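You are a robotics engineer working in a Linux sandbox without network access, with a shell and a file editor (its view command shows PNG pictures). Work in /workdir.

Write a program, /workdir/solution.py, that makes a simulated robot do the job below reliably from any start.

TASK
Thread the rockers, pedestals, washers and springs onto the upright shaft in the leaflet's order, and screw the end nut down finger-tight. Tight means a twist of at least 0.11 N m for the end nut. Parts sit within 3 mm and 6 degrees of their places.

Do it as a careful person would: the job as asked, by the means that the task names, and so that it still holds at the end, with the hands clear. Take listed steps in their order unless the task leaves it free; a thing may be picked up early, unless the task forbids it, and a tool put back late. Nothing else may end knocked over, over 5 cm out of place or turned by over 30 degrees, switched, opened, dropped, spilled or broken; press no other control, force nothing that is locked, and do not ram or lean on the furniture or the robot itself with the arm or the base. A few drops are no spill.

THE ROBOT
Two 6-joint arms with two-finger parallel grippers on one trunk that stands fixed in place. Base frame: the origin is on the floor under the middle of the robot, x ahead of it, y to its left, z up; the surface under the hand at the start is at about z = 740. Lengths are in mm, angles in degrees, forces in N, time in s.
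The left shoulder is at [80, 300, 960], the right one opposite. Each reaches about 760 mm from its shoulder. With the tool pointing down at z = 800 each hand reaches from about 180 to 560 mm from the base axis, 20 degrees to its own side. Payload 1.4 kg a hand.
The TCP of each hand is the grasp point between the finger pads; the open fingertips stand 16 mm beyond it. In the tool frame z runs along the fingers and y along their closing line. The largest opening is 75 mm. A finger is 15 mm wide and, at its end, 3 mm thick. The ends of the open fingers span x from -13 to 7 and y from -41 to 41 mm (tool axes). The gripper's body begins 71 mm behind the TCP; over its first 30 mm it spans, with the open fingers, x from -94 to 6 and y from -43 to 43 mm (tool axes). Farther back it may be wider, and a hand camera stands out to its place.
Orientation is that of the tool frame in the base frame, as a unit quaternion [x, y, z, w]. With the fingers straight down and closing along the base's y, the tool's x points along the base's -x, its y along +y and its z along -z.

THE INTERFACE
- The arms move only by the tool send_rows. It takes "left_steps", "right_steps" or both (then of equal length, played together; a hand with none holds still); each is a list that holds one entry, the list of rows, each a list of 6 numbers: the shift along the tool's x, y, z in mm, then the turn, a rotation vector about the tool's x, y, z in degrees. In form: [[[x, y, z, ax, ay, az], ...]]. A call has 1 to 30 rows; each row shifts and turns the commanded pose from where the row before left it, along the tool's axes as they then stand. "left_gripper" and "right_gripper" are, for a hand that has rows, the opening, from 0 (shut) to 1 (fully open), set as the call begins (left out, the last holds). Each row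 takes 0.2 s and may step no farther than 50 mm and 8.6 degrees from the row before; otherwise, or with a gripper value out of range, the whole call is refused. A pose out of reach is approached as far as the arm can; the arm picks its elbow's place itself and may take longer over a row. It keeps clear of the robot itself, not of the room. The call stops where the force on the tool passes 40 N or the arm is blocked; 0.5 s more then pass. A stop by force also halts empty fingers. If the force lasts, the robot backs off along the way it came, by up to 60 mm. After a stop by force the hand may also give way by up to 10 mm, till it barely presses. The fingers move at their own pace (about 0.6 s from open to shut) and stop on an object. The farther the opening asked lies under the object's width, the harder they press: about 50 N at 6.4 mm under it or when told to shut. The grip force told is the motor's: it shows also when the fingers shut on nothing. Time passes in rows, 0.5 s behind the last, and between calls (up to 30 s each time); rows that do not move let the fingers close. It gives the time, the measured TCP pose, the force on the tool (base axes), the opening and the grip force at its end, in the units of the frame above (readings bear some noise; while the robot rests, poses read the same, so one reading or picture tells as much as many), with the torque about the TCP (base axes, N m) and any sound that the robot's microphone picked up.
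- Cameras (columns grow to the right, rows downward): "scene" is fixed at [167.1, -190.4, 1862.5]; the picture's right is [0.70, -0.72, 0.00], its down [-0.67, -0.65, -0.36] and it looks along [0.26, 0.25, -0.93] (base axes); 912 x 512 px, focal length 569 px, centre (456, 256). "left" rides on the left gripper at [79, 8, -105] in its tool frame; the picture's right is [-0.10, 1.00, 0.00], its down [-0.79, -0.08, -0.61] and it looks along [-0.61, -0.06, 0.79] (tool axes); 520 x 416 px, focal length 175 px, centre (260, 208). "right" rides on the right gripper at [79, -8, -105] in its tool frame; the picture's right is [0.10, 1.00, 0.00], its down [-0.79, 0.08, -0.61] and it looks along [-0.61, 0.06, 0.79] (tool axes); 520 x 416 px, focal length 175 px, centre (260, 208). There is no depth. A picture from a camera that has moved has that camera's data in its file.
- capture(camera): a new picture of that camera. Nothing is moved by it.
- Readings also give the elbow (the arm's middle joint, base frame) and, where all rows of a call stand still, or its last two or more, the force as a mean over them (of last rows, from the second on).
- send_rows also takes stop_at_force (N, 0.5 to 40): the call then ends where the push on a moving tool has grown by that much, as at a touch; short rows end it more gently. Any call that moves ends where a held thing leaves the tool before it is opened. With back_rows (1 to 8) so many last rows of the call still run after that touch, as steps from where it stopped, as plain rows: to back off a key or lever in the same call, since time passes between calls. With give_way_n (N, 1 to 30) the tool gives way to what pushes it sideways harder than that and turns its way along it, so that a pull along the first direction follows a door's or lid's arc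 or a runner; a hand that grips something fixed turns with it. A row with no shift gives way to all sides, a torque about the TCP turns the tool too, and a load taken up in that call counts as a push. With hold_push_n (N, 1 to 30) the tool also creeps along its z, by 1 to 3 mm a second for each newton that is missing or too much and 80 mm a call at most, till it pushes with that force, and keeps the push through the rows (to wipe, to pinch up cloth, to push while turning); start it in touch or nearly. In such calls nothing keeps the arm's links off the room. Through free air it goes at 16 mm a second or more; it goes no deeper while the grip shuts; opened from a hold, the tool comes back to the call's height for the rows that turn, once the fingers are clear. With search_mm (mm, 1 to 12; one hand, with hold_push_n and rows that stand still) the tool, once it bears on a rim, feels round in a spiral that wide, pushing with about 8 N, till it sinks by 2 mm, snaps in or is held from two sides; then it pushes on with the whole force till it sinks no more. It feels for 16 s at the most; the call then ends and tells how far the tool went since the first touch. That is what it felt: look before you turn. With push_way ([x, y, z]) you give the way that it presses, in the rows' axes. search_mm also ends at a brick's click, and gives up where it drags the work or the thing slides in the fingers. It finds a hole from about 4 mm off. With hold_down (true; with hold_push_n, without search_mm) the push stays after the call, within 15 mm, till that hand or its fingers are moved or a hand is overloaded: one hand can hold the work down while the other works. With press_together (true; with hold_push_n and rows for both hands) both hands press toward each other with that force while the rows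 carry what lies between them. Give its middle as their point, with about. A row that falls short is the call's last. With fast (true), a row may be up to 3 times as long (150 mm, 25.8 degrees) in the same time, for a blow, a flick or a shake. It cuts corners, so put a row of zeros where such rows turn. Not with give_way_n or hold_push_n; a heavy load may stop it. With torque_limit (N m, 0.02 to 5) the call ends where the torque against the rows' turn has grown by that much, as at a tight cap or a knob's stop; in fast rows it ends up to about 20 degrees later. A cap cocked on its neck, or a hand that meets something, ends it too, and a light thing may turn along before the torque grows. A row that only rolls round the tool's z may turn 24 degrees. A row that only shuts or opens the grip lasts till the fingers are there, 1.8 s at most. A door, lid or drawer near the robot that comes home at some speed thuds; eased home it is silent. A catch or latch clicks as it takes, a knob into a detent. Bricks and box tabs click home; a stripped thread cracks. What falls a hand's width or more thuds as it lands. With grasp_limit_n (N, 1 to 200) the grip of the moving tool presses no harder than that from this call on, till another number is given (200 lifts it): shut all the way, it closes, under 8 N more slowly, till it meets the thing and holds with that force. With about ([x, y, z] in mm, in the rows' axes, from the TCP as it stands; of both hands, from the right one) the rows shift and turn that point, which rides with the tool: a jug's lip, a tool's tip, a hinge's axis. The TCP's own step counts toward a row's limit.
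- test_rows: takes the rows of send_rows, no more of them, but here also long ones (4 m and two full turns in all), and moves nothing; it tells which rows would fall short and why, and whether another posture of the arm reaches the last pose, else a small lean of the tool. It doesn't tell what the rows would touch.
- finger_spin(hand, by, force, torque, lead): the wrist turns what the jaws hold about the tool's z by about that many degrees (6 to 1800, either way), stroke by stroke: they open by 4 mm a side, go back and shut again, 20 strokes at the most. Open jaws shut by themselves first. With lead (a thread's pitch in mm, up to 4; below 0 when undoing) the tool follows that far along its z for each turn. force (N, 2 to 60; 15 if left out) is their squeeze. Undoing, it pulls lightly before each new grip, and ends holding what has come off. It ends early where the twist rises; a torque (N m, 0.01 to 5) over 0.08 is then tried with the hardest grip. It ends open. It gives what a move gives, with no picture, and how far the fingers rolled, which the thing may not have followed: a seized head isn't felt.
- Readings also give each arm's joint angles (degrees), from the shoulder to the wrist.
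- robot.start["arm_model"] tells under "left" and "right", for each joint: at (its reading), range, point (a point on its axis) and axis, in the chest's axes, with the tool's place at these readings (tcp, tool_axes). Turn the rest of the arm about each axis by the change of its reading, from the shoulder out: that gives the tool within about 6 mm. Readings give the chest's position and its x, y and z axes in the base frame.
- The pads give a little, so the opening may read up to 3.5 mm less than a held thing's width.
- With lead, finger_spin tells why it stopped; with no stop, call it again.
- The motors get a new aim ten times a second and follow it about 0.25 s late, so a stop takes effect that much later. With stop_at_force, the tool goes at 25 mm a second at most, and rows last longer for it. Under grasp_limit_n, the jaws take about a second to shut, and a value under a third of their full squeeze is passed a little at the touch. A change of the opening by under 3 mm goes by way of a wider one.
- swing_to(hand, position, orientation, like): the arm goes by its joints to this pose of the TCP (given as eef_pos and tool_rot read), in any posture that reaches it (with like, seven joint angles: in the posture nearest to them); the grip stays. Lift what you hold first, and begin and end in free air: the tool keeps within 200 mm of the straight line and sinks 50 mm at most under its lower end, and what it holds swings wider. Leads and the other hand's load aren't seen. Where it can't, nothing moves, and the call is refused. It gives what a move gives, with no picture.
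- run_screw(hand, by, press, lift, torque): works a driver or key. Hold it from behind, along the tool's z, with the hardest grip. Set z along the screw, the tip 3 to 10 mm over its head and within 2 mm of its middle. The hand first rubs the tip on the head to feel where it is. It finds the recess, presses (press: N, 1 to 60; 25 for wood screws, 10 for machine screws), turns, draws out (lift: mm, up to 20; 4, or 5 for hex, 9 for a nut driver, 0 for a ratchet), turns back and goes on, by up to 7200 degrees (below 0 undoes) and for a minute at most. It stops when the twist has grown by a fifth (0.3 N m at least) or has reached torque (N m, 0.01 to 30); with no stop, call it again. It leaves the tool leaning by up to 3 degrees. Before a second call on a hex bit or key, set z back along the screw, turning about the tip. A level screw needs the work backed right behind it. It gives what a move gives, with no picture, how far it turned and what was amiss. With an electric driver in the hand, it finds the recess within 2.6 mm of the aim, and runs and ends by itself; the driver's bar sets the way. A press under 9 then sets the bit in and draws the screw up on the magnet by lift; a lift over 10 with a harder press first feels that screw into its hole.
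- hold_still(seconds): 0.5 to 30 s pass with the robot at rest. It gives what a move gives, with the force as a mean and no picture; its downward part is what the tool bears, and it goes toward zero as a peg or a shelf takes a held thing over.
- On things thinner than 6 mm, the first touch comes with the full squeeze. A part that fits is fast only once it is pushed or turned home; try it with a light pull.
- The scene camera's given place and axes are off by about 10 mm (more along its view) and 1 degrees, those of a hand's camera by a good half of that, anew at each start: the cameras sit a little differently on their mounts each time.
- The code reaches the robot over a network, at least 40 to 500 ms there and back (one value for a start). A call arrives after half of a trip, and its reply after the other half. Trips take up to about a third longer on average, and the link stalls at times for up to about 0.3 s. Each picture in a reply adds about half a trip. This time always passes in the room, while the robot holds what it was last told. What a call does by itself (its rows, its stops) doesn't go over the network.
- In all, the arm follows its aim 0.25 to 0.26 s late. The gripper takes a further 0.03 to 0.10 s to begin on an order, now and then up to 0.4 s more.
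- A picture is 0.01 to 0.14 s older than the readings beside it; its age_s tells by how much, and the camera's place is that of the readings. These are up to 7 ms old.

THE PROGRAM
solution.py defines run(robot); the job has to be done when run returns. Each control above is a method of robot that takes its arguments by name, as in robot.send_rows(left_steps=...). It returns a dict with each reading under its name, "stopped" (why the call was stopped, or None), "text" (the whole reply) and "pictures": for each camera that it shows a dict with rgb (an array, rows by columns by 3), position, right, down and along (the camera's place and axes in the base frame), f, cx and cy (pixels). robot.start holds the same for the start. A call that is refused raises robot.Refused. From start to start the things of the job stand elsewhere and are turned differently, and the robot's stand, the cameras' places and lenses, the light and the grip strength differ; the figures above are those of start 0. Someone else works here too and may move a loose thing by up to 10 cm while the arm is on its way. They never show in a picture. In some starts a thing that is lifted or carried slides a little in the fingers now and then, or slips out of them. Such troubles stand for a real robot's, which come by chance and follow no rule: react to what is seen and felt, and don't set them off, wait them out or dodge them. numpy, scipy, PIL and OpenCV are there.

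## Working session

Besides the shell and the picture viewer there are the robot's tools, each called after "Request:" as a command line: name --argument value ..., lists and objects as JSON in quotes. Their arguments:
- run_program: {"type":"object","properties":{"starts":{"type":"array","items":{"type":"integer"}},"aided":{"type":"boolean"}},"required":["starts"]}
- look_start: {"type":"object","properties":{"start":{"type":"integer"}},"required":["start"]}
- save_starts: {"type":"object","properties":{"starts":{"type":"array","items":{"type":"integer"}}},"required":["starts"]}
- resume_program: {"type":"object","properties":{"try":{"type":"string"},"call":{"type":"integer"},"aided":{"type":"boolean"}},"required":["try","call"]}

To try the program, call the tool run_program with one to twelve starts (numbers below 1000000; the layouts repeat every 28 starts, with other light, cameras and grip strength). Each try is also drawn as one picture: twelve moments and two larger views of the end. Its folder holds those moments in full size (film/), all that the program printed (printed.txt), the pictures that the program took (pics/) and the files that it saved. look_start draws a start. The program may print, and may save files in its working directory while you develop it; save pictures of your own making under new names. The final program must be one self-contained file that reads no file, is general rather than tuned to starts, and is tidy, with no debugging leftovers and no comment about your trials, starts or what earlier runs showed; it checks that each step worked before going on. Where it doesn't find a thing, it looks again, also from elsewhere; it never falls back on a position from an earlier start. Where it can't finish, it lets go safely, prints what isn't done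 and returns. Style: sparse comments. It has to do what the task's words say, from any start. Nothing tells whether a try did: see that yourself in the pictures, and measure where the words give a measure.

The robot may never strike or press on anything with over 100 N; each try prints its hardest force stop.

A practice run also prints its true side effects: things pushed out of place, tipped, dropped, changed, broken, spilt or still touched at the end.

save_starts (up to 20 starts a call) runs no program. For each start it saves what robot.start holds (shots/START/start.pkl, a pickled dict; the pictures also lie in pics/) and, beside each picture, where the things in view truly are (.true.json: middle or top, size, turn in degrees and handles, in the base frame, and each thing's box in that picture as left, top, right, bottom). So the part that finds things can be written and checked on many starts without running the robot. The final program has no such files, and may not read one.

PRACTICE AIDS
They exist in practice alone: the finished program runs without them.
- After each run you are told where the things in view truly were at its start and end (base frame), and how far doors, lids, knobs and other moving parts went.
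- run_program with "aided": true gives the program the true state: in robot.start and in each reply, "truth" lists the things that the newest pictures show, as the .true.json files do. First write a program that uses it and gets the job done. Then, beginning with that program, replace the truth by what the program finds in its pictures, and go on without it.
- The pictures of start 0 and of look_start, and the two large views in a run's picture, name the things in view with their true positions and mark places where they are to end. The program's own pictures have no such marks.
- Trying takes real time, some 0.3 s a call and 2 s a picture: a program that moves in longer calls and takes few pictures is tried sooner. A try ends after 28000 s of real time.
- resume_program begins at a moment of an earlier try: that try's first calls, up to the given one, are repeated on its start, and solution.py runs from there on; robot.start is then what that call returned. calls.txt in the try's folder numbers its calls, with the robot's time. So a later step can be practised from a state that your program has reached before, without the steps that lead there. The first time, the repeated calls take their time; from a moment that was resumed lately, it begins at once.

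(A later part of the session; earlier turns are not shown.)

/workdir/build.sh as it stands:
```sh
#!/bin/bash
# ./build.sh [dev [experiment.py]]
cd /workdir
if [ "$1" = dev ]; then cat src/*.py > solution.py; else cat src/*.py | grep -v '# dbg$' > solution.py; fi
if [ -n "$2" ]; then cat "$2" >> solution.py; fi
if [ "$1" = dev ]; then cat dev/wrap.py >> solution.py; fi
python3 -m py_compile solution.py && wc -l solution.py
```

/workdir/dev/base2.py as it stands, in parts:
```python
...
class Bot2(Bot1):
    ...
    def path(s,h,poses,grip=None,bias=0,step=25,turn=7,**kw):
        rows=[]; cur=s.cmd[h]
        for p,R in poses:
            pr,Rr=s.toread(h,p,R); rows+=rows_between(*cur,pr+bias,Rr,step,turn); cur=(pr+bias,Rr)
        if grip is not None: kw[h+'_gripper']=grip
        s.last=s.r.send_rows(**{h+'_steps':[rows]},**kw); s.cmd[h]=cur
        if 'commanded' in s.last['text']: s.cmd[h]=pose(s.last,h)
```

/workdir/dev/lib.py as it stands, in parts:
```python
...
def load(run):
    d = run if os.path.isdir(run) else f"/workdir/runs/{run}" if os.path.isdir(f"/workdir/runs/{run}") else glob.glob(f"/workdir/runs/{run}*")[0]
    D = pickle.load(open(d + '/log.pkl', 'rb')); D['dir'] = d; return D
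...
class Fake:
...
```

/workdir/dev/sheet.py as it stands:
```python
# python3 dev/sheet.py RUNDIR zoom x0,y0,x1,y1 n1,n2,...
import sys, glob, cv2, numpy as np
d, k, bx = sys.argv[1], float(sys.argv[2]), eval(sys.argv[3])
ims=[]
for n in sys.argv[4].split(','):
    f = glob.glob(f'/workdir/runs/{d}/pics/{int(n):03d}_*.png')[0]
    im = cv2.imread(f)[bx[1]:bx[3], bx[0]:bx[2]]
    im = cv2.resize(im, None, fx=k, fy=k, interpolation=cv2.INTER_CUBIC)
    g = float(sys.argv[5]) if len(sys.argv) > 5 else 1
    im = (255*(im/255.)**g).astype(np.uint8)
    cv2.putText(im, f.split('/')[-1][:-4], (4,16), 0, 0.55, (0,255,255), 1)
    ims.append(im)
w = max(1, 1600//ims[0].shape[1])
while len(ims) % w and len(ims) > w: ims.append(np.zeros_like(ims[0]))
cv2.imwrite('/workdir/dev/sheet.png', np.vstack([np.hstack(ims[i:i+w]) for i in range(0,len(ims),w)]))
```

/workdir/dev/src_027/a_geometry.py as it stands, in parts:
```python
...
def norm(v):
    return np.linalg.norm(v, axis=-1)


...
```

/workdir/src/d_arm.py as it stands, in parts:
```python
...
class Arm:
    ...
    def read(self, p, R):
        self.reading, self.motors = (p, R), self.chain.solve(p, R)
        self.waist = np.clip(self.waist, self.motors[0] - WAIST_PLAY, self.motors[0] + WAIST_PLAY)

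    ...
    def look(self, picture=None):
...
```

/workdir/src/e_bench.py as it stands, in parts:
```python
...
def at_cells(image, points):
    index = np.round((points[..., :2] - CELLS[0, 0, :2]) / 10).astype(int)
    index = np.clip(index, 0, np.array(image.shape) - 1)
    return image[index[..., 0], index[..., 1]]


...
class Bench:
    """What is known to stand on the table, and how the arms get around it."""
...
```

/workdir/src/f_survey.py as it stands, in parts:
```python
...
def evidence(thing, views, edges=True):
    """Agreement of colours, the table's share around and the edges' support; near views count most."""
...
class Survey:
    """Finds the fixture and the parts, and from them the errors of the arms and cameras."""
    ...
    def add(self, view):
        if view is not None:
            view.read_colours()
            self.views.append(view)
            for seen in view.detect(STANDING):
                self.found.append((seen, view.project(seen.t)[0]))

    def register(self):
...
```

View /workdir/dev/sheet.png

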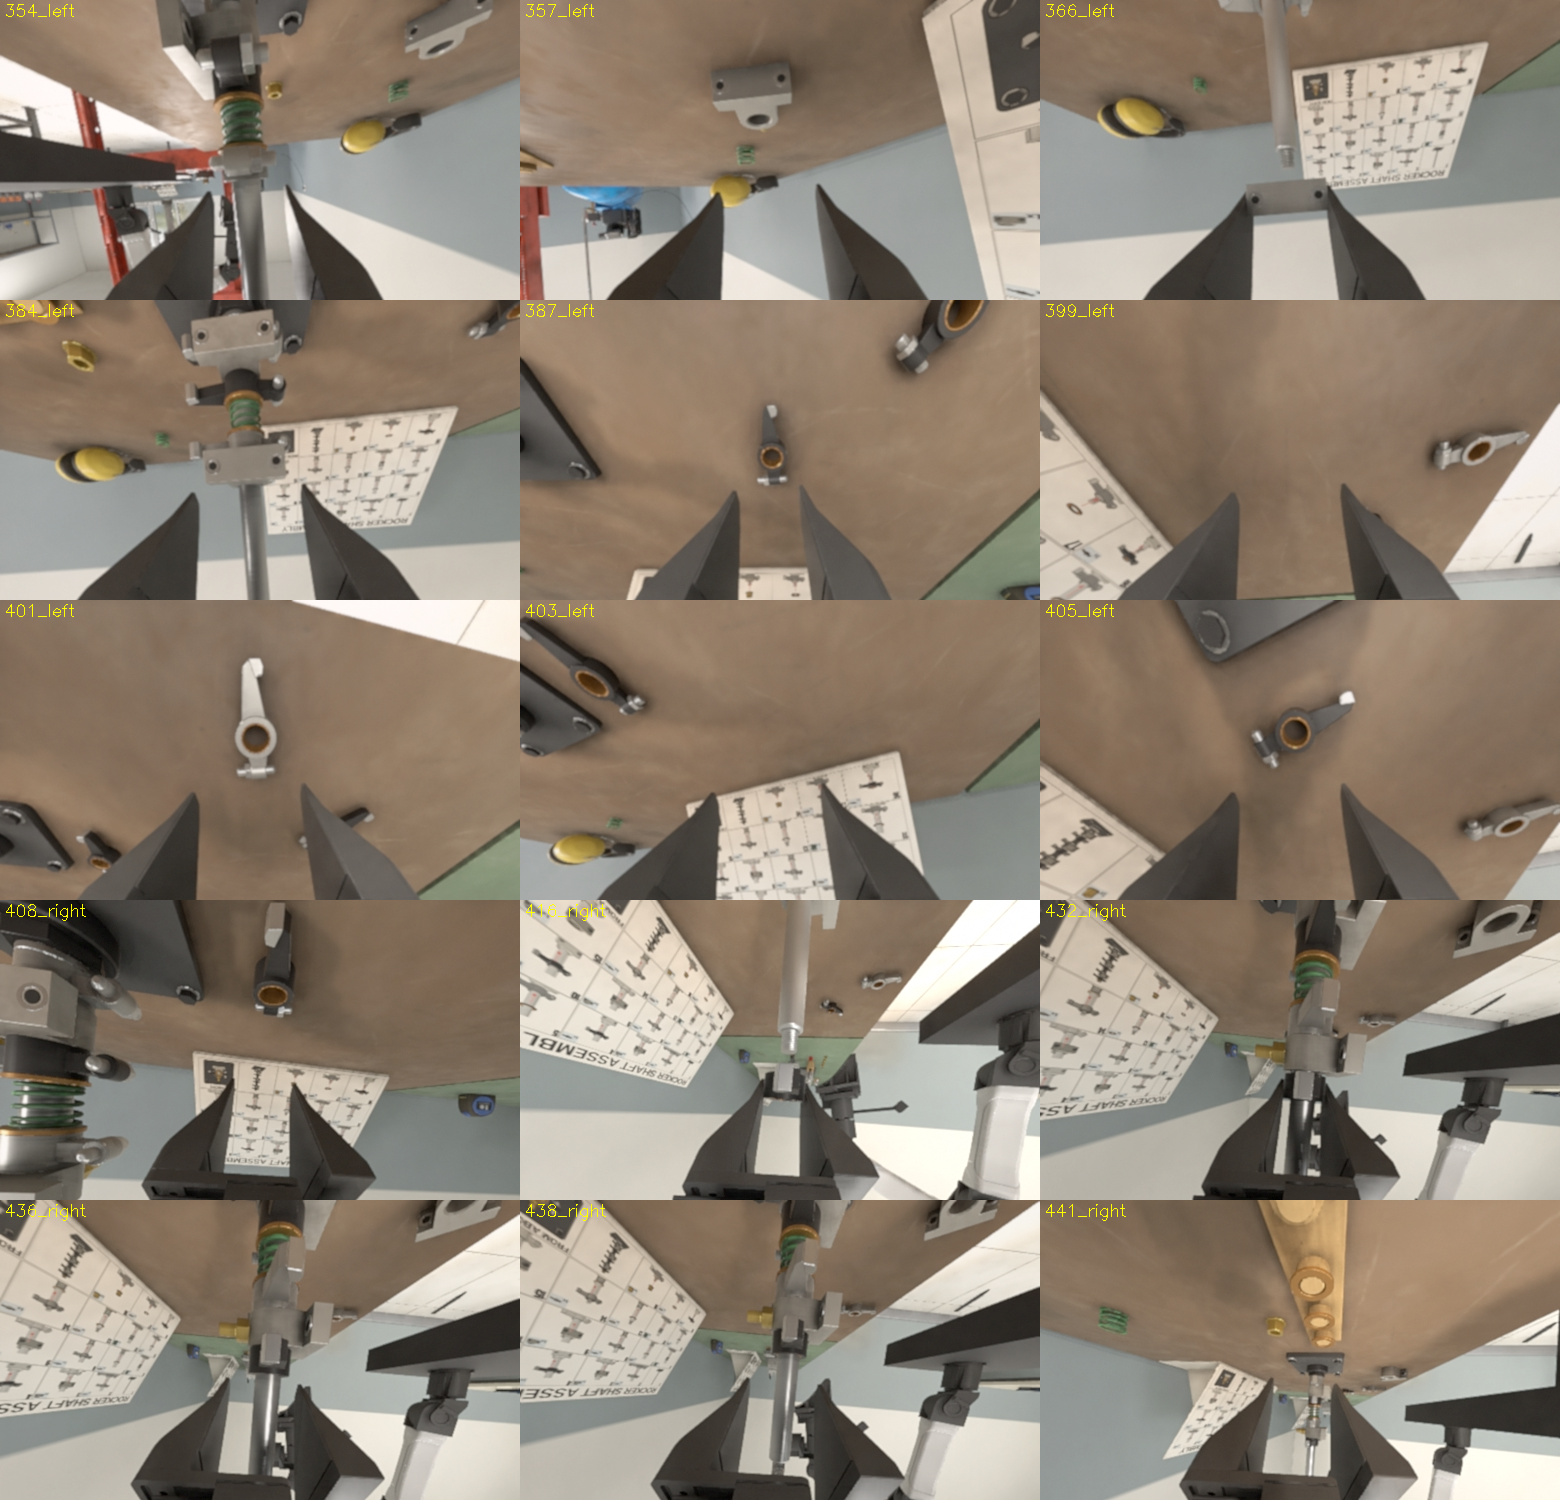

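```bash
cd /workdir && ls dev; cat dev/wrap.py; cat dev/lib.py; cat dev/troubles.py; cat dev/out.py; cat dev/hl.py
```

```text
base0.py
base1.py
base2.py
cal1.py
chk.py
dbg.py
ed.py
exp1.py
exp2.py
exp3.py
exp_drop.py
exp_skew.py
exp_survey.py
geo.py
hl.py
hov.py
inhand.py
insp.py
kin.py
lastw.py
ld.py
lg.py
lib.py
out.py
pic.py
picks.py
pl.py
pl2.py
resurvey.py
sheet.png
sheet.py
sight_lib.py
sight_stats.py
sights.py
slides.py
slips.py
sq.py
src_015
src_017
src_018
src_019
src_021
src_024
src_027
sv.py
texts.py
tl.py
tr.py
troubles.py
truecam.py
twist.py
under.py
unused.py
vis.py
wrap.py
yaws.py


# ---- dev wrapper: records every call and a trace for offline analysis
import pickle as _pickle, time as _time, traceback as _tb, inspect as _inspect, builtins as _b
class _Rec:
    def __init__(s, robot): s._r = robot; s.start = robot.start; s.Refused = robot.Refused; s.log = []; s.shots = 0
    def __getattr__(s, name):
        def call(**kw):
            r = getattr(s._r, name)(**kw)
            keep = dict(r); keep['pictures'] = {c: {k: v for k, v in p.items() if k != 'rgb'} for c, p in (r.get('pictures') or {}).items()}
            s.log.append((name, kw, keep)); s.shots += len(keep['pictures'])
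            heard = [l for l in r['text'].split('\n') if l.startswith('heard')]
            if heard or r.get('stopped'): print('  t=%s' % r.get('clock'), heard, (r.get('stopped') or '')[:150])
            return r
        return call
def run(robot):
    np.set_printoptions(precision=1, suppress=True, linewidth=200)
    rec = _Rec(robot); t0 = _time.process_time()
    calls, views, tracks, out = {}, {}, [], []
    def where():
        f = _inspect.currentframe().f_back.f_back; names = []
        while f and f.f_code.co_name != 'run':
            if f.f_code.co_name not in ('<listcomp>', 'send', '<genexpr>'): names.append(f.f_code.co_name)
            f = f.f_back
        return '>'.join(names[::-1])
    take, look, track = Arm.take, Arm.look, View.track
    def take2(a, r):
        take(a, r)
        if rec.log:
            L = job.load; p, R = a.pose
            calls[len(rec.log)] = dict(arm=a.name, pose=(p, R), q=a.joints, lag=a.aim[0] - a.reading[0], lagR=turn_of(a.aim[1] @ a.reading[1].T), where=where(), bias=a.bias.copy(),
                                       load=L and (L.kind, R @ L.R, p + R @ L.t), axis=job.bench.fixture and job.bench.fixture.t.copy())
    def look2(a, picture=None):
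        v = look(a, picture); v.call = len(rec.log)
        views[v.call] = dict(arm=a.name, eye=v.eye, R=v.R, tool=v.tool, f=v.f, width=a.width, where=where(), shot=rec.shots, errors=a.error.copy(), joints=v.joints,
                             things=[(x.name, x.R.copy(), x.t.copy(), x.kind) for x in job.bench.things + job.bench.stack], load=job.load and (job.load.name, job.load.R.copy(), job.load.t.copy())); return v
    def track2(v, shape, R, t, *a, **k):
        s = track(v, shape, R, t, *a, **k); name = shape.name; w = _inspect.currentframe().f_back.f_code.co_name
        if w not in ('evidence', 'refine', '<listcomp>'): tracks.append(dict(call=v.call, name=name, R0=R.copy(), t0=t.copy(), R=s.R, t=s.t, support=s.support, n=0 if s.points is None else len(s.points), where=w, eye=v.eye, cam=v.R, tool=v.tool))
        return s
    Arm.take, Arm.look, View.track = take2, look2, track2
    globals()['print'] = lambda *a, **k: out.append((len(rec.log), ' '.join(map(str, a))))
    job = Job(rec)
    try: job.run()
    except Exception: out.append((len(rec.log), _tb.format_exc()[-700:])); _b.print(out[-1][1][-200:])
    b = job.bench
    _b.print('calls', len(rec.log), 'cpu %.0f' % (_time.process_time() - t0), 'stack', len(b.stack), 'troubles', sum(s.startswith(('Retrying', 'Not conf', 'Stopped')) for _, s in out), [s for _, s in out if 'N m' in s])
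    _pickle.dump(dict(start=robot.start, log=rec.log, calls=calls, views=views, tracks=tracks, out=out, errors=[a.error for a in b.arms],
                      fixture=b.fixture and (b.fixture.R, b.fixture.t), maps=(b.to_wall, b.to_edge)), open('log.pkl', 'wb'))
import glob, pickle, json, time, sys, os
for _f in sorted(glob.glob('/workdir/src/*.py')): exec(compile(open(_f).read(), _f, 'exec'))
np.set_printoptions(precision=1, suppress=True, linewidth=200)
CENTRE = {'inlet rocker': [6, 2, 9], 'exhaust rocker': [6, 2, 9], 'plain pedestal': [0, -7.5, 11], 'oil-feed pedestal': [0, 2.5, 11], 'spacer spring': [0, 0, 12], 'thrust washer': [0, 0, 1], 'end nut': [0, 0, 7.5]}
TNAME = {'inlet rocker': 'rocker', 'exhaust rocker': 'rocker', 'plain pedestal': 'pedestal', 'oil-feed pedestal': 'oil pedestal', 'spacer spring': 'spring', 'thrust washer': 'washer', 'end nut': 'nut'}
def truth_pose(t):
    R = yawed(t['yaw']); return R, np.array(t['centre']) - R @ CENTRE[t['name']]
def pic_axes(pic): return Rotation.from_matrix(np.c_[pic['right'], pic['down'], pic['along']]).as_matrix()
def overlay(view, objs, k=1, box=None, gamma=0.8, blind=True):
    im = (255*(view.rgb[:, :, ::-1]/255.)**gamma).astype(np.uint8)
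    if blind: im[view.blind, 0] = im[view.blind, 0]*.7+76
    x0, y0, x1, y1 = box or (0, 0, im.shape[1], im.shape[0])
    M = np.float32([[k, 0, -x0*k + (k-1)/2], [0, k, -y0*k + (k-1)/2]])
    im = cv2.warpAffine(im, M, (int((x1-x0)*k), int((y1-y0)*k)), flags=cv2.INTER_CUBIC)
    for sh, R, t in objs:
        P, n = sh.edges(view, R, t, 1.5)
        if not len(P): continue
        uv, z = view.project(P @ R.T + t)
        for u in uv[(np.abs(uv) < 2000).all(1)]:
            cv2.circle(im, (int(((u[0]-x0)*k-.5)*8), int(((u[1]-y0)*k-.5)*8)), 6 if k > 1.5 else 2, (255, 255, 0), -1, cv2.LINE_AA, 3)
    return im
def label(im, s): im = np.ascontiguousarray(im); cv2.putText(im, s, (3, 13), 0, .45, (0, 0, 0), 3); cv2.putText(im, s, (3, 13), 0, .45, (0, 255, 255), 1); return im
def sheet(ims, n=None, path='/tmp/a.png'):
    h = max(i.shape[0] for i in ims); w = max(i.shape[1] for i in ims); n = n or max(1, 1600//w)
    ims = [np.pad(i, ((0, h-i.shape[0]), (0, w-i.shape[1]), (0, 0))) for i in ims]
    while len(ims) % n: ims.append(ims[0]*0)
    cv2.imwrite(path, np.vstack([np.hstack(ims[k:k+n]) for k in range(0, len(ims), n)]))
class End(BaseException): pass
def load(run):
    d = run if os.path.isdir(run) else f"/workdir/runs/{run}" if os.path.isdir(f"/workdir/runs/{run}") else glob.glob(f"/workdir/runs/{run}*")[0]
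    D = pickle.load(open(d + '/log.pkl', 'rb')); D['dir'] = d; return D
class Replay:
    class Refused(Exception): pass
    def __init__(s, run, upto=None):
        s.D = load(run); s.start = s.D['start']; s.i = 0; s.upto = upto or len(s.D['log']); s.last = s.start
        s.files = sorted(f for f in glob.glob(s.D['dir'] + '/pics/*.png') if not os.path.basename(f).startswith('000_'))
        s.files.sort(key=lambda f: int(os.path.basename(f).split('_')[0])); s.k = 0
    def __getattr__(s, name):
        def call(**kw):
            if s.i >= s.upto: raise End()
            n, k, r = s.D['log'][s.i]; s.i += 1
            if n != name: raise End(f'call {s.i}: {name} instead of {n}')
            r = dict(r); r['pictures'] = {c: dict(p) for c, p in r['pictures'].items()}
            for c, p in r['pictures'].items(): p['rgb'] = cv2.imread(s.files[s.k])[:, :, ::-1].copy(); s.k += 1
            s.last = r; return r
        return call
def truths(D, upto=None):
    out = {}
    for r in [D['start']] + [e[2] for e in D['log'][:upto]]:
        for t in r.get('truth') or []:
            out[(t['name'], tuple(np.round(np.array(t['centre'])[:2] / 3)))] = t
    return list(out.values())
KIND = {'inlet rocker': 'inlet rocker', 'exhaust rocker': 'exhaust rocker', 'plain pedestal': 'plain pedestal', 'oil-feed pedestal': 'oil pedestal', 'spacer spring': 'spring', 'thrust washer': 'washer', 'end nut': 'nut'}
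def traced(run):
    D = load(run)
    if 'calls' not in D: D.update(pickle.load(open(D['dir'] + '/trace.pkl', 'rb'))); return D
    files = sorted((f for f in glob.glob(D['dir'] + '/pics/*.png') if not os.path.basename(f).startswith('000_')), key=lambda f: int(os.path.basename(f).split('_')[0]))
    for v in D['views'].values(): v['file'] = files[v['shot'] - 1] if 0 < v['shot'] <= len(files) else None
    return D
def tview(D, i):
    e = D['views'][i]; v = View(dict(rgb=cv2.imread(e['file'])[:, :, ::-1].copy(), f=e['f'], cx=260, cy=208), None, None)
    v.eye, v.R, v.tool = e['eye'], e['R'], e['tool']; v.blind = v.mask(make_hand(e['width']), *v.tool[::-1], 4); return v
class Fake:
    Refused = type('Refused', (Exception,), {})
    def __init__(s, st): s.start = st
def state(run, call):
    """The bench as the program knew it at the last picture up to this call."""
    D = traced(run); st = dict(D['start']); b = Bench(Fake(st)); k = max(i for i in D['views'] if i <= call); V = D['views'][k]
    for a in b.arms:
        a.error[:] = D['views'][max(i for i, v in D['views'].items() if i <= call and v['arm'] == a.name)]['errors']
        a.take(D['log'][max(i for i in D['calls'] if i <= call) - 1][2])
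    for name, R, t, kind in V['things']:
        th = Thing(name, R, t, kind=kind); (b.stack if t[2] > 770 else b.things).append(th)
    b.fixture = next(x for x in b.things if x.name == 'fixture'); b.to_wall, b.to_edge = D['maps']
    return D, b
# troubles and sounds of whole runs, with any tipped part that the truth lists soon after
exec(open('/workdir/dev/lib.py').read())
for run in sys.argv[1:]:
    if not os.path.exists(f'/workdir/runs/{run}/log.pkl'): continue
    D = load(run)
    if 'calls' not in D: continue
    rows = []
    for k, s in D['out']:
        if s.startswith(('trouble', 'Stopped', 'Retrying', 'Not conf')) or 'Traceback' in s or 'File' in s:
            j = max([i for i in D['calls'] if i <= k], default=0); c = D['calls'].get(j) or {}; L = c.get('load')
            tipped = {(t['name'][:9], int(t['tilt'])) for n, kw, r in D['log'][k:k + 8] for t in r.get('truth') or [] if t['name'] in CENTRE and t['tilt'] > 12}
            rows.append('   %d %s | %s %s %s' % (k, s[9:70], c.get('where', '')[-30:], L and '%s z%.0f' % (L[0], L[2][2]), tipped or ''))
    print(run, len(D['log'])); print('\n'.join(rows[:12])) if rows else None
# prints the program's messages:  python3 dev/out.py RUN...
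import pickle, sys, glob
for run in sys.argv[1:]:
    D = pickle.load(open(glob.glob(f'/workdir/runs/{run}*')[0] + '/log.pkl' if not glob.glob(f'/workdir/runs/{run}') else f'/workdir/runs/{run}/log.pkl', 'rb')); print('==', run); last = None
    ev = [(k, s[:int(__import__("os").environ.get("W", 110))] if "Traceback" not in s and "File" not in s else s[-200:]) for k, s in D['out']]
    for k, s in ev:
        if s != last: print(k, s)
        last = s
# calls with the held part's true and believed place about the shaft:  python3 dev/hl.py RUN a b
exec(open('/workdir/dev/lib.py').read())
D = traced(sys.argv[1]); ax = D['fixture'][1] * [1, 1, 0]; last = None
for a, b in zip(sys.argv[2::2], sys.argv[3::2]):
  for i in range(int(a), int(b) + 1):
    n, kw, r = D['log'][i - 1]; c = D['calls'].get(i)
    if c:
        h = c['arm']; p, R = c['pose']; L = c['load']; s = ''
        if L: last = L
        if last:
            T = [t for t in r.get('truth') or [] if t['name'] in CENTRE and KIND[t['name']] == last[0]]
            T = min(T, key=lambda t: norm(truth_pose(t)[1] - last[2]), default=None)
            s = ('est %s' % (L[2] - ax) if L else '') + (' true %s t%d y%d' % (truth_pose(T)[1] - ax, T['tilt'], T['yaw']) if T else '')
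        print(i, h[0], '>'.join(c['where'].split('>')[-3:])[-18:], 'h%.0f t%.0f' % (heading_of(R), tilt_of(R)), 'lag', c['lag'].round(), 'w', r[h + '_gripper_width'], s)
    else: print(i, n, *['| %s s%.2f d%s r%s' % (t['name'], t['support'], t['t'] - t['t0'], turn_of(t['R'] @ t['R0'].T)) for t in D['tracks'] if t['call'] == i and t['where'] != 'learn'][:3])
    for k, s in D['out']:
        if k == i: print('   >>', s[:70])
```

```bash
cd /workdir && grep -n "# dbg" src/*.py | cut -c1-220; grep -h -i "left the\|has left" runs/02[3-9]*/printed.txt | cut -c1-110 | sort | uniq -c | sort -rn | head -40; python3 - <<'E'
import pickle,glob
s=pickle.load(open(sorted(glob.glob('/workdir/shots/*/start.pkl'))[0],'rb'))
print(s['arm_model']['left']['range'], s['arm_model']['left']['at'])
E
```

```text
src/f_survey.py:254:        print("  confirm", seen.name, "s%.2f" % seen.support, seen.t)  # dbg
src/h_handle.py:70:        print("  hover s%.2f" % seen.support, spot - thing.t)  # dbg
src/h_handle.py:121:        print("  load", np.array([100 * seen.support for seen in tries]))  # dbg
src/h_handle.py:168:        print("drag" if isinstance(plan.grasp, Hook) else "direct" if plan.goal is None else "restage", plan.thing.kind, plan.thing.t, plan.arm.name, plan.grasp.heading, plan.tilt, "%.0f" % plan.score
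src/i_nut.py:41:        print("  nut s%.2f %.1f %.1f" % (seen.support, self.nut.t[2], seen.t[2]))  # dbg
src/i_nut.py:52:            print("  take", width, self.arm.miss(*self.pose())[:3])  # dbg
src/i_nut.py:67:        print("  stroke", widths, "%.1f" % self.nut.t[2], arm.miss(*self.pose())[:3], stuck)  # dbg
src/j_job.py:42:        print("  seen s%.2f" % seen.support, self.ways(yaw) @ self.shift)  # dbg
src/j_job.py:56:                print("  feel %.1f %.1f z%.1f" % (one, other, self.carried[2]))  # dbg
src/j_job.py:80:            print("  press %.1f" % self.carried[2], self.ways(yaw) @ self.off_line)  # dbg
src/j_job.py:102:            print("  low %.1f" % self.carried[2])  # dbg
src/j_job.py:115:            print("  engage %.1f" % (self.carried[2] - z))  # dbg
src/j_job.py:151:        print("  seat %.1f" % (self.carried[2] - top))  # dbg
src/j_job.py:164:            print("  flange %.1f z%.1f" % (nearer, self.carried[2]))  # dbg
src/j_job.py:199:        print(" ", part.kind, "s%.2f" % seen.support, "b%.2f" % base.support, base.t - foot, seen.t - t, "%.1f" % self.skew(seen), "was %.1f" % self.skew(part))  # dbg
src/j_job.py:313:        print("  below", turned, plan and (plan.arm.name, plan.grasp.heading, plan.tilt, plan.score))  # dbg
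src/j_job.py:400:            print("missing", self.survey.missing())  # dbg
[[-148.0, 173.0], [-88.0, 118.0], [0.0, 0.0], [2.0, 175.0], [-88.0, 88.0], [2.0, 178.0], [-118.0, 118.0]] [0.21, 27.22, 0.0, 92.05, 61.1, 90.19, -0.21]
```

```bash
cd /workdir && cat dev/exp_drop.py; cat dev/ed.py; python3 dev/troubles.py $(ls runs | grep '^02[4-9]') 2>&1 | cut -c1-150; python3 dev/sheet.py 030_start1004 1 0,0,520,300 3 ; ls runs/030_start1004/pics | grep png | tr '\n' ' '; grep -n "swing\|hold" runs/030_start1004/calls.txt
```

```text
def _run(self):
    self.survey.run()
    print("missing", self.survey.missing())
    bench = self.bench
    jobs = [("washer", 35, 0), ("washer", 75, 0), ("spring", 75, 0), ("washer", 75, 25), ("washer", 110, 60), ("spring", 100, 60), ("washer", 50, 10), ("nut", 130, 60), ("nut", 150, 60)]
    for kind, h, move in jobs:
        self.planner.tried = []
        try:
            for attempt in range(6):
                with self.guard(attempt):
                    if self.load is None: self.fetch(kind, attempt)
            arm = self.arm; p, R = self.plan.pose
            arm.go((p + h * UP, R))
            way = -forward(heading_of(R)) * move
            if move: arm.go((p + (h + 10) * UP + way, R), (p + (h + 20) * UP + 2 * way, R), opening=self.plan.grasp.opening)
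            else: arm.grip(self.plan.grasp.opening)
            load, self.load = self.load, None
            arm.go((p + max(h, 80) * UP + 2 * way, R))
            hidden = [t for t in bench.things if t.kind == kind]
            for t in hidden: t.kind = "later"
            print("dropped", kind, h, move, self.survey.seek(replace(load, t=np.r_[p[:2], TABLE])))
            try:
                if kind != "nut": self.fit(kind)
            finally:
                for t in hidden: t.kind = kind
        except self.failures as trouble:
            print("trouble", trouble)
            with suppress(*self.failures): self.recover(True)
    for attempt in range(6):
        with self.guard(attempt):
            if self.load is None: self.fetch("nut", attempt)
    self.retire()
Job.run = _run
import re
def sub(f, a, b, n=1):
    s = open(f).read(); assert s.count(a) >= 1, (f, a); assert n is None or s.count(a) == n, (f, a, s.count(a)); open(f, 'w').write(s.replace(a, b))
def between(f, a, b, new):
    s = open(f).read(); i = s.index(a); j = s.index(b, i) if b else len(s); open(f, 'w').write(s[:i] + new + s[j:])
A,B,C,D,Eb,F,G,H,I,J = ['/workdir/src/'+x+'.py' for x in 'a_geometry b_shapes c_view d_arm e_bench f_survey g_plan h_handle i_nut j_job'.split()]
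024_start10 664
   277 the spring is not where it was | k>confirm>look_at>travel>sweep None {('thrust wa', 180)}
024_start12 668
   349 the fingers didn't close on the washer | k>confirm>look_at>travel>sweep None {('spacer sp', 180), ('thrust wa', 180)}
   361 the fingers didn't close on the washer | k>confirm>look_at>travel>sweep None {('spacer sp', 180), ('thrust wa', 180)}
   373 the fingers didn't close on the washer | k>confirm>look_at>travel>sweep None {('spacer sp', 180), ('thrust wa', 179), ('thrust wa', 180)}
   429 the fingers didn't close on the washer | k>confirm>look_at>travel>sweep None {('spacer sp', 180), ('thrust wa', 180)}
   441 the fingers didn't close on the washer | k>confirm>look_at>travel>sweep None {('spacer sp', 180), ('thrust wa', 179), ('thrust wa', 180)}
025_start25 1056
   524 the right arm stopped: stopped in row 1 (right hand): the hel | fetch>handle>put_down>lower>go inlet rocker z758 
025_start26 1008
   129 the left arm stopped: stopped in row 9 (left hand): the held  | >thread>come_over>travel>sweep plain pedestal z937 
   407 the exhaust rocker is not where it was | k>confirm>look_at>travel>sweep None 
025_start3 1064
   96 the nut is not where it was | k>confirm>look_at>travel>sweep None 
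   178 the exhaust rocker has left the fingers | fit>fetch>handle>pick>go exhaust rocker z811 
   388 the oil pedestal is not where it was | k>confirm>look_at>travel>sweep None 
   396 the oil pedestal is not where it was | k>confirm>look_at>travel>sweep None 
   755 the nut is not where it was | over>seek>look_at>travel>sweep None 
   758 the nut can't be reached | ndle>seek>look_at>travel>sweep None 
026_start30 916
   481 the fingers didn't close on the inlet rocker | k>confirm>look_at>travel>sweep None 
026_start32 971
   91 the right arm stopped: stopped in row 4 (right hand): the hel | fit>fetch>handle>pick>go plain pedestal z811 
   387 the left arm stopped: it fell short | fit>square>withdraw>go None 
   570 the left arm stopped: stopped in row 4 (left hand): the held  | fit>fetch>handle>pick>go exhaust rocker z808 
   936 the left arm stopped: stopped in row 1 (left hand): the held  | stroke>swing>go None 
026_start34 338
   150 the left arm stopped: it fell short | fit>square>withdraw>go None 
   294 the left arm stopped: it fell short | fit>square>withdraw>go None 
   299 the left arm stopped: it fell short | fit>square>withdraw>go None 
   303 the left arm stopped: it fell short | fit>square>examine>withdraw>go None 
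   307 the left arm stopped: it fell short | fit>square>examine>withdraw>go None 
   311 the left arm stopped: it fell short | fit>square>examine>withdraw>go None 
   315 the left arm stopped: it fell short | fit>square>examine>withdraw>go None 
   316 the left arm stopped: it fell short | fit>square>examine>withdraw>go None 
   317 the left arm stopped: it fell short | fit>square>examine>withdraw>go None 
   318 the left arm stopped: it fell short | fit>square>examine>withdraw>go None 
   319 the left arm stopped: it fell short | fit>square>examine>withdraw>go None 
   322 the left arm stopped: it fell short | it>square>examine>travel>sweep None 
026_start36 879
027_start34 1028
   471 the washer doesn't go onto the shaft | ad>pass_shoulder>feel>touch>go washer z1021 
027_start38 899
   475 the fingers didn't close on the inlet rocker | k>confirm>look_at>travel>sweep None 
027_start40 890
   90 the right arm stopped: stopped in row 4 (right hand): the hel | fit>fetch>handle>pick>go plain pedestal z808 
   474 the left arm stopped: it fell short | fit>fetch>handle>pick>lower>go None 
027_start41 946
027_start42 979
   547 the plain pedestal is not where it was | k>confirm>look_at>travel>sweep None 
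   702 the fingers didn't close on the nut | k>confirm>look_at>travel>sweep None 
027_start44 953
028_start46 975
028_start51 948
028_start55 1031
029_start56 922
029_start57 910
029_start63 939
   499  as the inlet rocker is not where it was | k>confirm>look_at>travel>sweep None 
   506  as the inlet rocker has left the fingers | fit>fetch>handle>pick>go inlet rocker z813 
   522  as the inlet rocker is not where it was | k>confirm>look_at>travel>sweep None 
029_start65 943
   482  as the fingers didn't close on the inlet rocker | k>confirm>look_at>travel>sweep None 
   558  as the right arm stopped: stopped in row 4 (right hand): the | fit>fetch>handle>pick>go plain pedestal z810 
029_start67 883
   491  as the fingers didn't close on the plain pedestal | k>confirm>look_at>travel>sweep None 
029_start71 958
   307  as the left arm stopped: stopped in row 4 (left hand): the h | fit>fetch>handle>pick>go oil pedestal z811 
   931  as the right arm stopped: stopped in row 1 (right hand): the | stroke>swing>go None 
000_left.png 000_right.png 000_scene.png 003_left.png 005_left.png 008_left.png 010_left.png 013_right.png 015_right.png 018_right.png 020_right.png 023_left.png 025_left.png 029_right.png 032_right.png 036_right.png 040_left.png 043_left.png 045_left.png 048_left.png 050_left.png 054_right.png 057_right.png 059_right.png 061_right.png 064_right.png 068_left.png 076_left.png 078_left.png 081_left.png 083_left.png 085_left.png 088_left.png 091_left.png 094_right.png 098_left.png 1023_right.png 102_right.png 104_right.png 108_left.png 112_right.png 115_left.png 119_right.png 122_right.png 124_right.png 127_left.png 130_left.png 133_right.png 137_left.png 140_right.png 149_right.png 168_right.png 170_right.png 174_right.png 177_right.png 184_right.png 191_right.png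 199_right.png 217_right.png 221_left.png 231_left.png 252_left.png 256_left.png 261_right.png 269_right.png 288_right.png 291_right.png 299_right.png 320_right.png 323_right.png 330_right.png 354_left.png 361_left.png 398_left.png 402_left.png 407_right.png 415_right.png 433_right.png 437_left.png 444_left.png 453_right.png 460_right.png 478_right.png 482_right.png 485_right.png 493_right.png 514_right.png 517_right.png 524_right.png 546_right.png 549_right.png 558_right.png 579_left.png 588_left.png 590_left.png 600_left.png 602_left.png 606_right.png 615_right.png 629_right.png 633_right.png 636_right.png 643_right.png 650_right.png 657_right.png 674_right.png 679_left.png 685_left.png 693_right.png 702_right.png 717_right.png 721_right.png 724_right.png 734_right.png 748_right.png 751_right.png 760_right.png 766_right.png 809_right.png 836_right.png 863_right.png 891_right.png 924_right.png 961_right.png 999_right.png 65:65 159.0 s hold_still
536:536 907.9 s hold_still
537:537 908.8 s swing_to
540:540 916.2 s hold_still
```

```bash
cd /workdir && sed -n 528,545p runs/030_start1004/calls.txt | tr '\n' ';'; python3 dev/sheet.py 030_start1004 1 0,0,520,300 68,76,78,81,137,140,579,588,590,600,602,606 0.8
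```

```text
528 892.0 s send_rows;529 897.4 s send_rows;530 897.5 s capture;531 899.8 s send_rows;532 900.8 s send_rows;533 901.6 s send_rows;534 902.5 s send_rows;535 903.7 s send_rows;536 907.9 s hold_still;537 908.8 s swing_to;538 911.8 s send_rows;539 912.0 s capture;540 916.2 s hold_still;541 916.4 s capture;542 918.2 s send_rows;543 919.3 s send_rows;544 920.1 s send_rows;545 921.2 s send_rows;
```

View /workdir/dev/sheet.png

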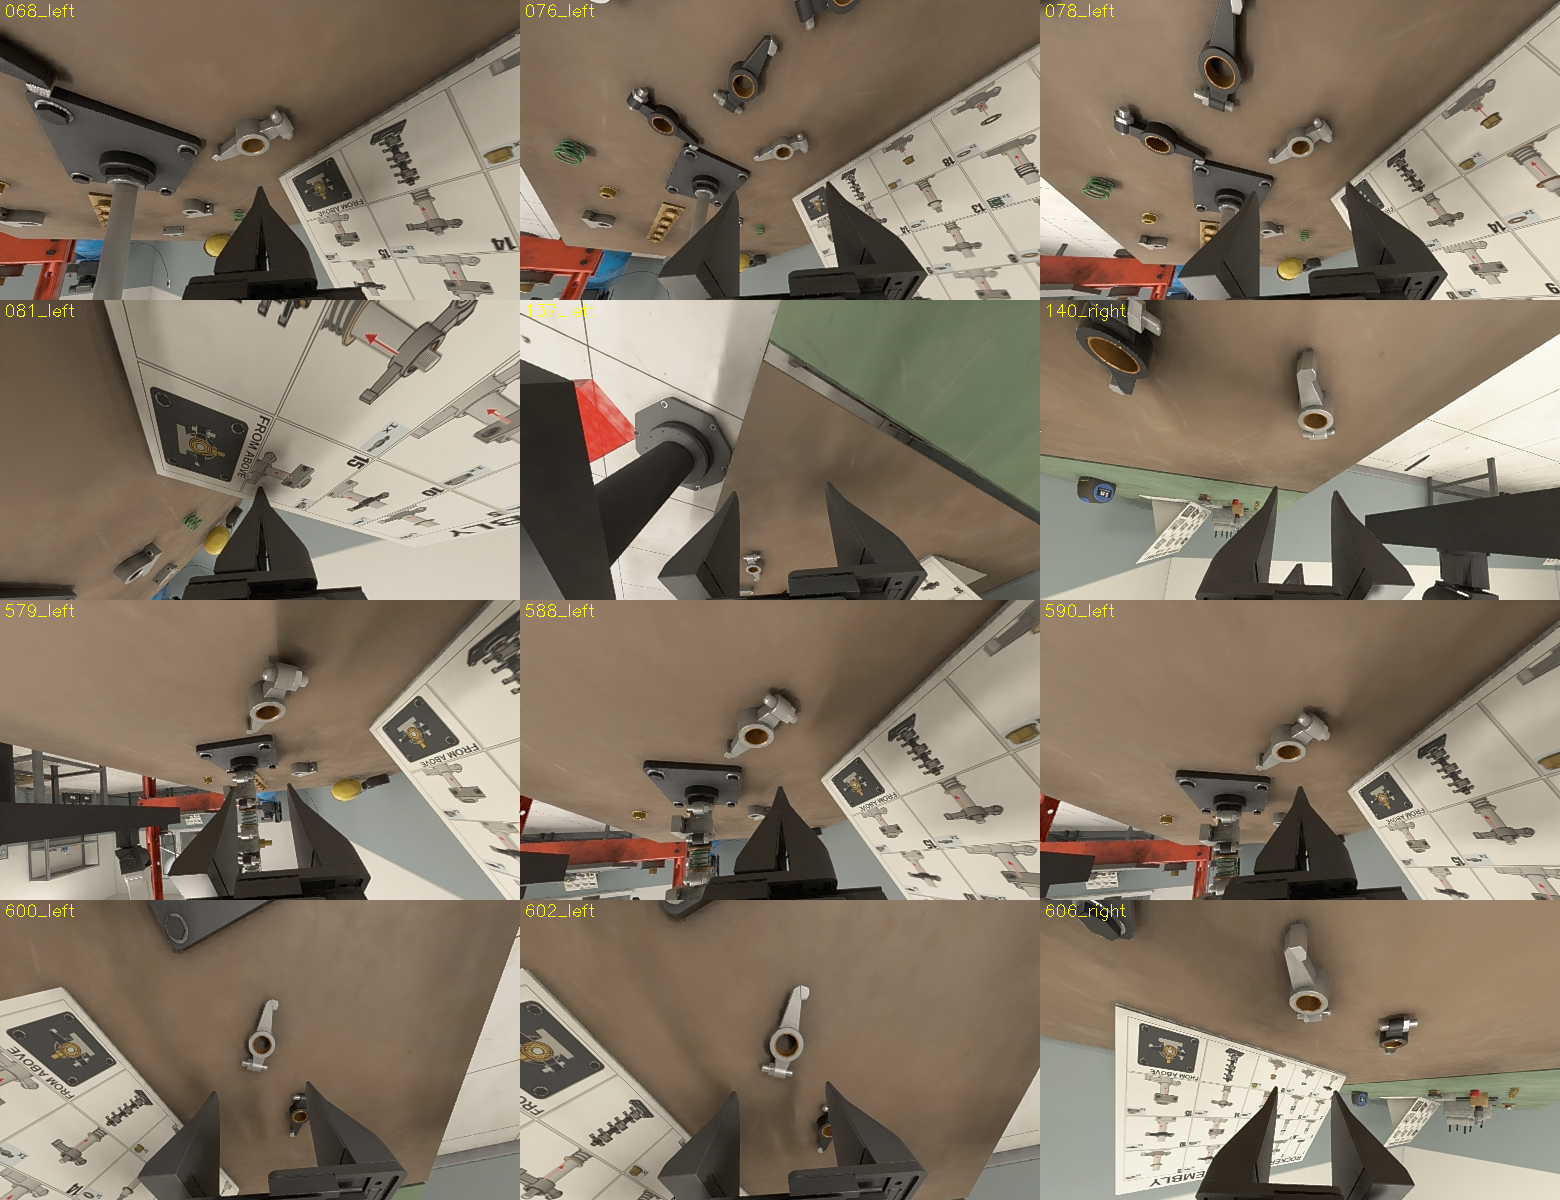

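```bash
cd /workdir && cp -r src dev/src_030 && cp solution.py dev/solution_030.py && ./build.sh dev
```

```text
2345 solution.py
```

Request:
run_program --starts '[1004]' --aided true

```text
start 1004: the program ran to its end; ended at 1358 s after 875 calls; force stops 0; side effects: none; picture: runs/031_start1004/film.png
truly, at the start (base frame, mm): inlet rocker middle [608.0, -1.0, 749.0], turned -112.0 degrees; plain pedestal middle [376.0, -376.0, 751.0], turned -76.0 degrees; exhaust rocker middle [488.0, 94.0, 749.0], turned 89.0 degrees; thrust washer middle [495.0, -454.0, 757.0], turned -90.0 degrees; spacer spring middle [722.0, -220.0, 752.0], turned 99.0 degrees; thrust washer middle [495.0, -402.0, 757.0], turned -90.0 degrees; inlet rocker middle [386.0, 199.0, 749.0], turned -58.0 degrees; oil-feed pedestal middle [643.0, -448.0, 751.0], turned -149.0 degrees; exhaust rocker middle [442.0, -6.0, 749.0], turned -15.0 degrees; thrust washer middle [495.0, -350.0, 757.0], turned -90.0 degrees; spacer spring middle [349.0, -131.0, 752.0], turned 143.0 degrees; thrust washer middle [495.0, -298.0, 757.0], turned -90.0 degrees; inlet rocker middle [378.0, 91.0, 749.0], turned 37.0 degrees; plain pedestal middle [621.0, -208.0, 751.0], turned 50.0 degrees; exhaust rocker middle [513.0, 197.0, 749.0], turned 66.0 degrees; thrust washer middle [495.0, -246.0, 757.0], turned -90.0 degrees
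truly, at the end (base frame, mm): plain pedestal middle [513.0, -95.0, 805.0], turned -90.0 degrees; exhaust rocker middle [522.0, -99.0, 912.0], turned -90.0 degrees; thrust washer middle [520.0, -95.0, 922.0], turned -60.0 degrees; spacer spring middle [520.0, -95.0, 848.0], turned 144.0 degrees; thrust washer middle [520.0, -95.0, 835.0], turned -75.0 degrees; inlet rocker middle [522.0, -99.0, 872.0], turned -91.0 degrees; oil-feed pedestal middle [523.0, -95.0, 892.0], turned -90.0 degrees; exhaust rocker middle [522.0, -100.0, 825.0], turned -91.0 degrees; thrust washer middle [520.0, -95.0, 861.0], turned -89.0 degrees; inlet rocker middle [522.0, -100.0, 785.0], turned -91.0 degrees; exhaust rocker middle [522.0, -100.0, 998.0], turned -90.0 degrees; flange nut middle [405.0, 741.0, 746.0], turned -90.0 degrees; dust plug middle [485.0, 755.0, 750.0], turned -90.0 degrees; flange nut middle [405.0, 787.0, 746.0], turned -90.0 degrees
calls 875 cpu 111 stack 17 troubles 0 ['The nut is down and holds against 0.49 N m.']
```

```bash
cd /workdir && cat dev/resurvey.py; ls shots | tr '\n' ' '; python3 dev/out.py 031_start1004 | grep -E "direct|restage|drag|missing" | cut -c1-120
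```

```text
# the survey's recorded pictures through the present code:  python3 dev/resurvey.py RUN...
exec(open('/workdir/dev/lib.py').read())
for run in sys.argv[1:]:
    D = traced(os.path.basename(run)); b = Bench(Fake(D['start'])); S = Survey(b); arms = {a.name: a for a in b.arms}
    for a in b.arms: S.add(a.look(D['start']['pictures'][a.name]))
    ends = [k for k, s in D['out'] if s.startswith('missing')]
    if not ends: continue
    n = 0
    for i, V in D['views'].items():
        if i == 0 or i > ends[0] or 'calibrate' in V['where']: continue
        a = arms[V['arm']]; pic = dict(D['log'][i - 1][2]['pictures'][a.name]); pic['rgb'] = cv2.imread(V['file'])[:, :, ::-1].copy(); a.waist = V['joints'][0]; a.width = V['width']
        S.add(a.look(pic)); n += 1
        if n == 8: S.register()
    S.register()
    T = [t for t in truths(D, ends[0]) if t['name'] in CENTRE]; E = []; bad = []; used = set(); sup = []
    for t in T:
        R, p = truth_pose(t); th = min(b.things, key=lambda x: norm(x.t - p) + 99 * (x.name in ('rack', 'fixture')))
        if norm(th.t - p) > 25: bad.append(('miss', t['name'])); continue
        if th.kind != KIND[t['name']]: bad.append(('kind', t['name'], th.kind))
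        used.add(id(th))
        if th.name == 'rocker': E.append(np.r_[(th.t - p)[:2], wrap(yaw_of(th.R) - t['yaw'])]); sup.append(evidence(th, S.views)[2])
    print(os.path.basename(run), S.missing(), 'rockers mean', np.mean(E, 0), 'sd', np.std(E, 0), 'support', 100 * np.sort(sup)[[0, -1]], bad, [(x.kind, x.t[:2].round().tolist()) for x in b.things if id(x) not in used and x.name not in ('rack', 'fixture')], flush=True)
0 1 10 11 12 13 14 15 16 17 18 19 2 20 21 22 23 24 25 26 27 28 29 3 30 31 32 33 34 35 36 37 38 39 4 5 6 7 8 9 47 missing []
47 drag inlet rocker [609.3   2.3 740. ] left -50 35.0 27 2.5
59 direct inlet rocker [376.2  84.8 740. ] left 0 52.0 -9 2.5
93 restage plain pedestal [ 383.4 -375.8  740. ] right 90 0.0 -0 2.5
107 direct plain pedestal [ 400.9 -360.1  740. ] right 90 52.0 -1 2.5
134 direct exhaust rocker [437.5  -8.  740. ] left 0 52.0 -9 2.5
169 direct washer [ 495.4 -404.4  756. ] right 60 52.0 -8 2.5
198 direct spring [ 722.  -222.6  740. ] right 30 52.0 -1 2.5
227 direct washer [ 495.4 -351.9  756. ] right 75 52.0 -8 2.5
256 direct inlet rocker [382.8 201.6 740. ] right 160 52.0 -3 2.5
292 direct oil pedestal [ 640.3 -448.3  740. ] right 90 48.0 -2 2.5
319 restage exhaust rocker [491.1  86.7 740. ] left 180 0.0 -2 2.5
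335 direct exhaust rocker [480.6  80.4 740. ] right 180 52.0 -2 2.5
371 direct washer [ 494.6 -456.9  756. ] right 45 52.0 -8 2.5
400 direct spring [ 349.1 -133.5  740. ] right -45 52.0 -1 2.5
430 direct washer [ 495.1 -300.   756. ] right 60 52.0 -8 2.5
455 direct inlet rocker [578.7  47.9 740. ] left 20 56.0 -18 2.5
489 restage plain pedestal [ 615.  -206.3  740. ] right 0 30.0 -5 2.5
503 direct plain pedestal [ 399.9 -161.   740. ] right 90 52.0 -1 2.5
532 restage exhaust rocker [514.1 189.8 740. ] left 0 0.0 -3 2.5
548 direct exhaust rocker [520.1 160.9 740. ] right 170 52.0 -2 2.5
578 direct washer [ 495.3 -247.9  756. ] right 60 52.0 -8 2.5
607 direct nut [ 385.4 -237.1  740. ] right -60 52.0 -1 2.5
```

```bash
cd /workdir && cat > dev/plain.py <<'E'
# the survey of a plain run from its pictures:  plain(RUN, STARTRUN, n)
exec(open('/workdir/dev/lib.py').read())
def pics(run):
    out = []
    for f in sorted(glob.glob(f'/workdir/runs/{run}/pics/*.png'), key=lambda f: int(os.path.basename(f).split('_')[0])):
        n, cam = os.path.basename(f)[:-4].split('_')
        if cam == 'scene': continue
        p = json.load(open(f[:-4] + '.json')); p['rgb'] = cv2.imread(f)[:, :, ::-1].copy(); out.append((int(n), cam, p))
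    return out
def plain(run, start, upto):
    b = Bench(Fake(start)); S = Survey(b); arms = {a.name: a for a in b.arms}; k = 0
    for n, cam, p in pics(run):
        if n > upto: break
        v = arms[cam].look(p); v.n = n; S.add(v); k += 1
        if k in (10, 14): S.register()
    if S.registered < len(S.views): S.register()
    return b, S
E
cat > /tmp/t.py <<'E'
exec(open('/workdir/dev/plain.py').read())
b, S = plain('030_start1004', load('031_start1004')['start'], 36)
for t in b.things:
    print(t.kind, t.t, evidence(t, S.views)*100, [(s.view.n, round(s.support,2), int(norm(t.middle-s.view.eye))) for s in t.sightings], at_cells(b.to_edge, t.t))
pickle.dump((b.to_wall, b.to_edge, b.bare), open('/tmp/maps.pkl','wb'))
E
OMP_NUM_THREADS=1 python3 /tmp/t.py
```

```text
fixture [520.  -96.7 740. ] [86.2 94.9 86.8] [(0, np.float32(0.86), 462), (0, np.float32(0.89), 309), (3, np.float32(0.87), 546), (5, np.float32(0.91), 540), (8, np.float32(0.89), 494), (13, np.float32(0.95), 376), (15, np.float32(0.88), 365), (18, np.float32(0.89), 331), (20, np.float32(0.94), 351), (23, np.float32(0.83), 221), (25, np.float32(0.89), 214), (29, np.float32(0.84), 213), (32, np.float32(0.9), 134), (36, np.float32(0.79), 112)] 186.81396
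spring [ 349.3 -133.2  740. ] [ 96.7 100.   96.3] [(0, np.float32(0.98), 296), (13, np.float32(0.97), 369), (15, np.float32(0.97), 351), (23, np.float32(0.98), 209), (29, np.float32(0.98), 201)] 65.0
spring [ 721.2 -221.6  740. ] [ 98.6 100.   94.7] [(15, np.float32(0.96), 472), (23, np.float32(0.97), 473), (25, np.float32(0.96), 481), (32, np.float32(0.97), 313), (36, np.float32(0.97), 380)] 165.0
nut [ 385.5 -236.5  740. ] [ 85.2 100.   86.4] [(0, np.float32(0.92), 259), (13, np.float32(0.95), 315), (15, np.float32(0.8), 285), (18, np.float32(0.84), 273), (20, np.float32(0.87), 294), (23, np.float32(0.78), 259), (29, np.float32(0.93), 255)] 115.0
oil pedestal [ 641. -447.  740.] [ 83.7 100.   82.6] [(15, np.float32(0.79), 372), (18, np.float32(0.84), 399), (32, np.float32(0.86), 355)] 170.90698
inlet rocker [382.6 201.8 740. ] [ 83.3 100.   80.3] [(0, np.float32(0.85), 278), (3, np.float32(0.77), 340), (5, np.float32(0.77), 310), (8, np.float32(0.79), 295), (10, np.float32(0.83), 309)] 95.0
plain pedestal [ 383.2 -375.6  740. ] [ 87.1 100.   80.2] [(0, np.float32(0.88), 251), (13, np.float32(0.67), 269), (20, np.float32(0.81), 286)] 105.0
inlet rocker [608.9   2.4 740. ] [76.8 91.9 77.2] [(25, np.float32(0.81), 314), (29, np.float32(0.84), 364), (32, np.float32(0.83), 313), (36, np.float32(0.78), 252)] 85.0
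exhaust rocker [513.6 189.7 740. ] [ 51.2 100.   81.7] [(3, np.float32(0.82), 386), (5, np.float32(0.78), 353), (8, np.float32(0.83), 341), (10, np.float32(0.86), 374), (25, np.float32(0.81), 288)] 185.0
exhaust rocker [490.8  87.1 740. ] [45.7 97.8 82.6] [(0, np.float32(0.8), 366), (0, np.float32(0.85), 497), (5, np.float32(0.77), 413), (8, np.float32(0.77), 387), (23, np.float32(0.81), 333), (25, np.float32(0.87), 237)] 205.0
exhaust rocker [437.   -7.7 740. ] [39.8 93.9 82.1] [(0, np.float32(0.82), 418), (0, np.float32(0.86), 405), (3, np.float32(0.87), 498), (5, np.float32(0.89), 481), (8, np.float32(0.81), 446), (13, np.float32(0.88), 482), (15, np.float32(0.83), 468), (18, np.float32(0.91), 434), (23, np.float32(0.72), 262), (29, np.float32(0.87), 249)] 155.0
inlet rocker [376.   85.1 740. ] [ 56.6 100.   78.7] [(0, np.float32(0.78), 335), (3, np.float32(0.78), 410), (5, np.float32(0.82), 390), (8, np.float32(0.87), 360)] 95.0
plain pedestal [ 614.9 -205.5  740. ] [77.1 90.3 66.9] [(13, np.float32(0.87), 436), (15, np.float32(0.88), 403), (18, np.float32(0.86), 396), (20, np.float32(0.85), 446), (23, np.float32(0.81), 387), (25, np.float32(0.87), 408), (32, np.float32(0.8), 245)] 182.81396
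rack [ 494.1 -351.6  740. ] [90.  98.8 61.6] [(0, np.float32(0.64), 297), (13, np.float32(0.65), 319), (15, np.float32(0.66), 274), (18, np.float32(0.68), 288), (20, np.float32(0.65), 346), (29, np.float32(0.63), 372)] 215.0
washer [ 495.5 -456.2  756. ] [60.4 51.5 85.2] [(0, np.float32(0.9), 322), (18, np.float32(0.83), 300), (20, np.float32(0.89), 368)] 220.75197
washer [ 495.2 -403.9  756. ] [85.7 35.9 82.4] [(13, np.float32(0.83), 310), (18, np.float32(0.78), 286), (32, np.float32(0.86), 279)] 225.0
washer [ 495.6 -351.6  756. ] [84.3 31.9 87.2] [(0, np.float32(0.86), 290), (13, np.float32(0.9), 312), (15, np.float32(0.93), 268), (18, np.float32(0.83), 282), (20, np.float32(0.88), 340)] 225.0
washer [ 495.7 -299.4  756. ] [76.3 32.5 84.5] [(0, np.float32(0.84), 288), (13, np.float32(0.87), 323), (15, np.float32(0.9), 283), (18, np.float32(0.82), 286), (20, np.float32(0.85), 337), (29, np.float32(0.87), 333)] 225.0
washer [ 495.8 -247.2  756. ] [75.1 44.  83.1] [(0, np.float32(0.85), 295), (13, np.float32(0.82), 341), (15, np.float32(0.9), 307), (18, np.float32(0.82), 300), (20, np.float32(0.86), 343), (23, np.float32(0.9), 308), (29, np.float32(0.76), 303)] 225.0
```

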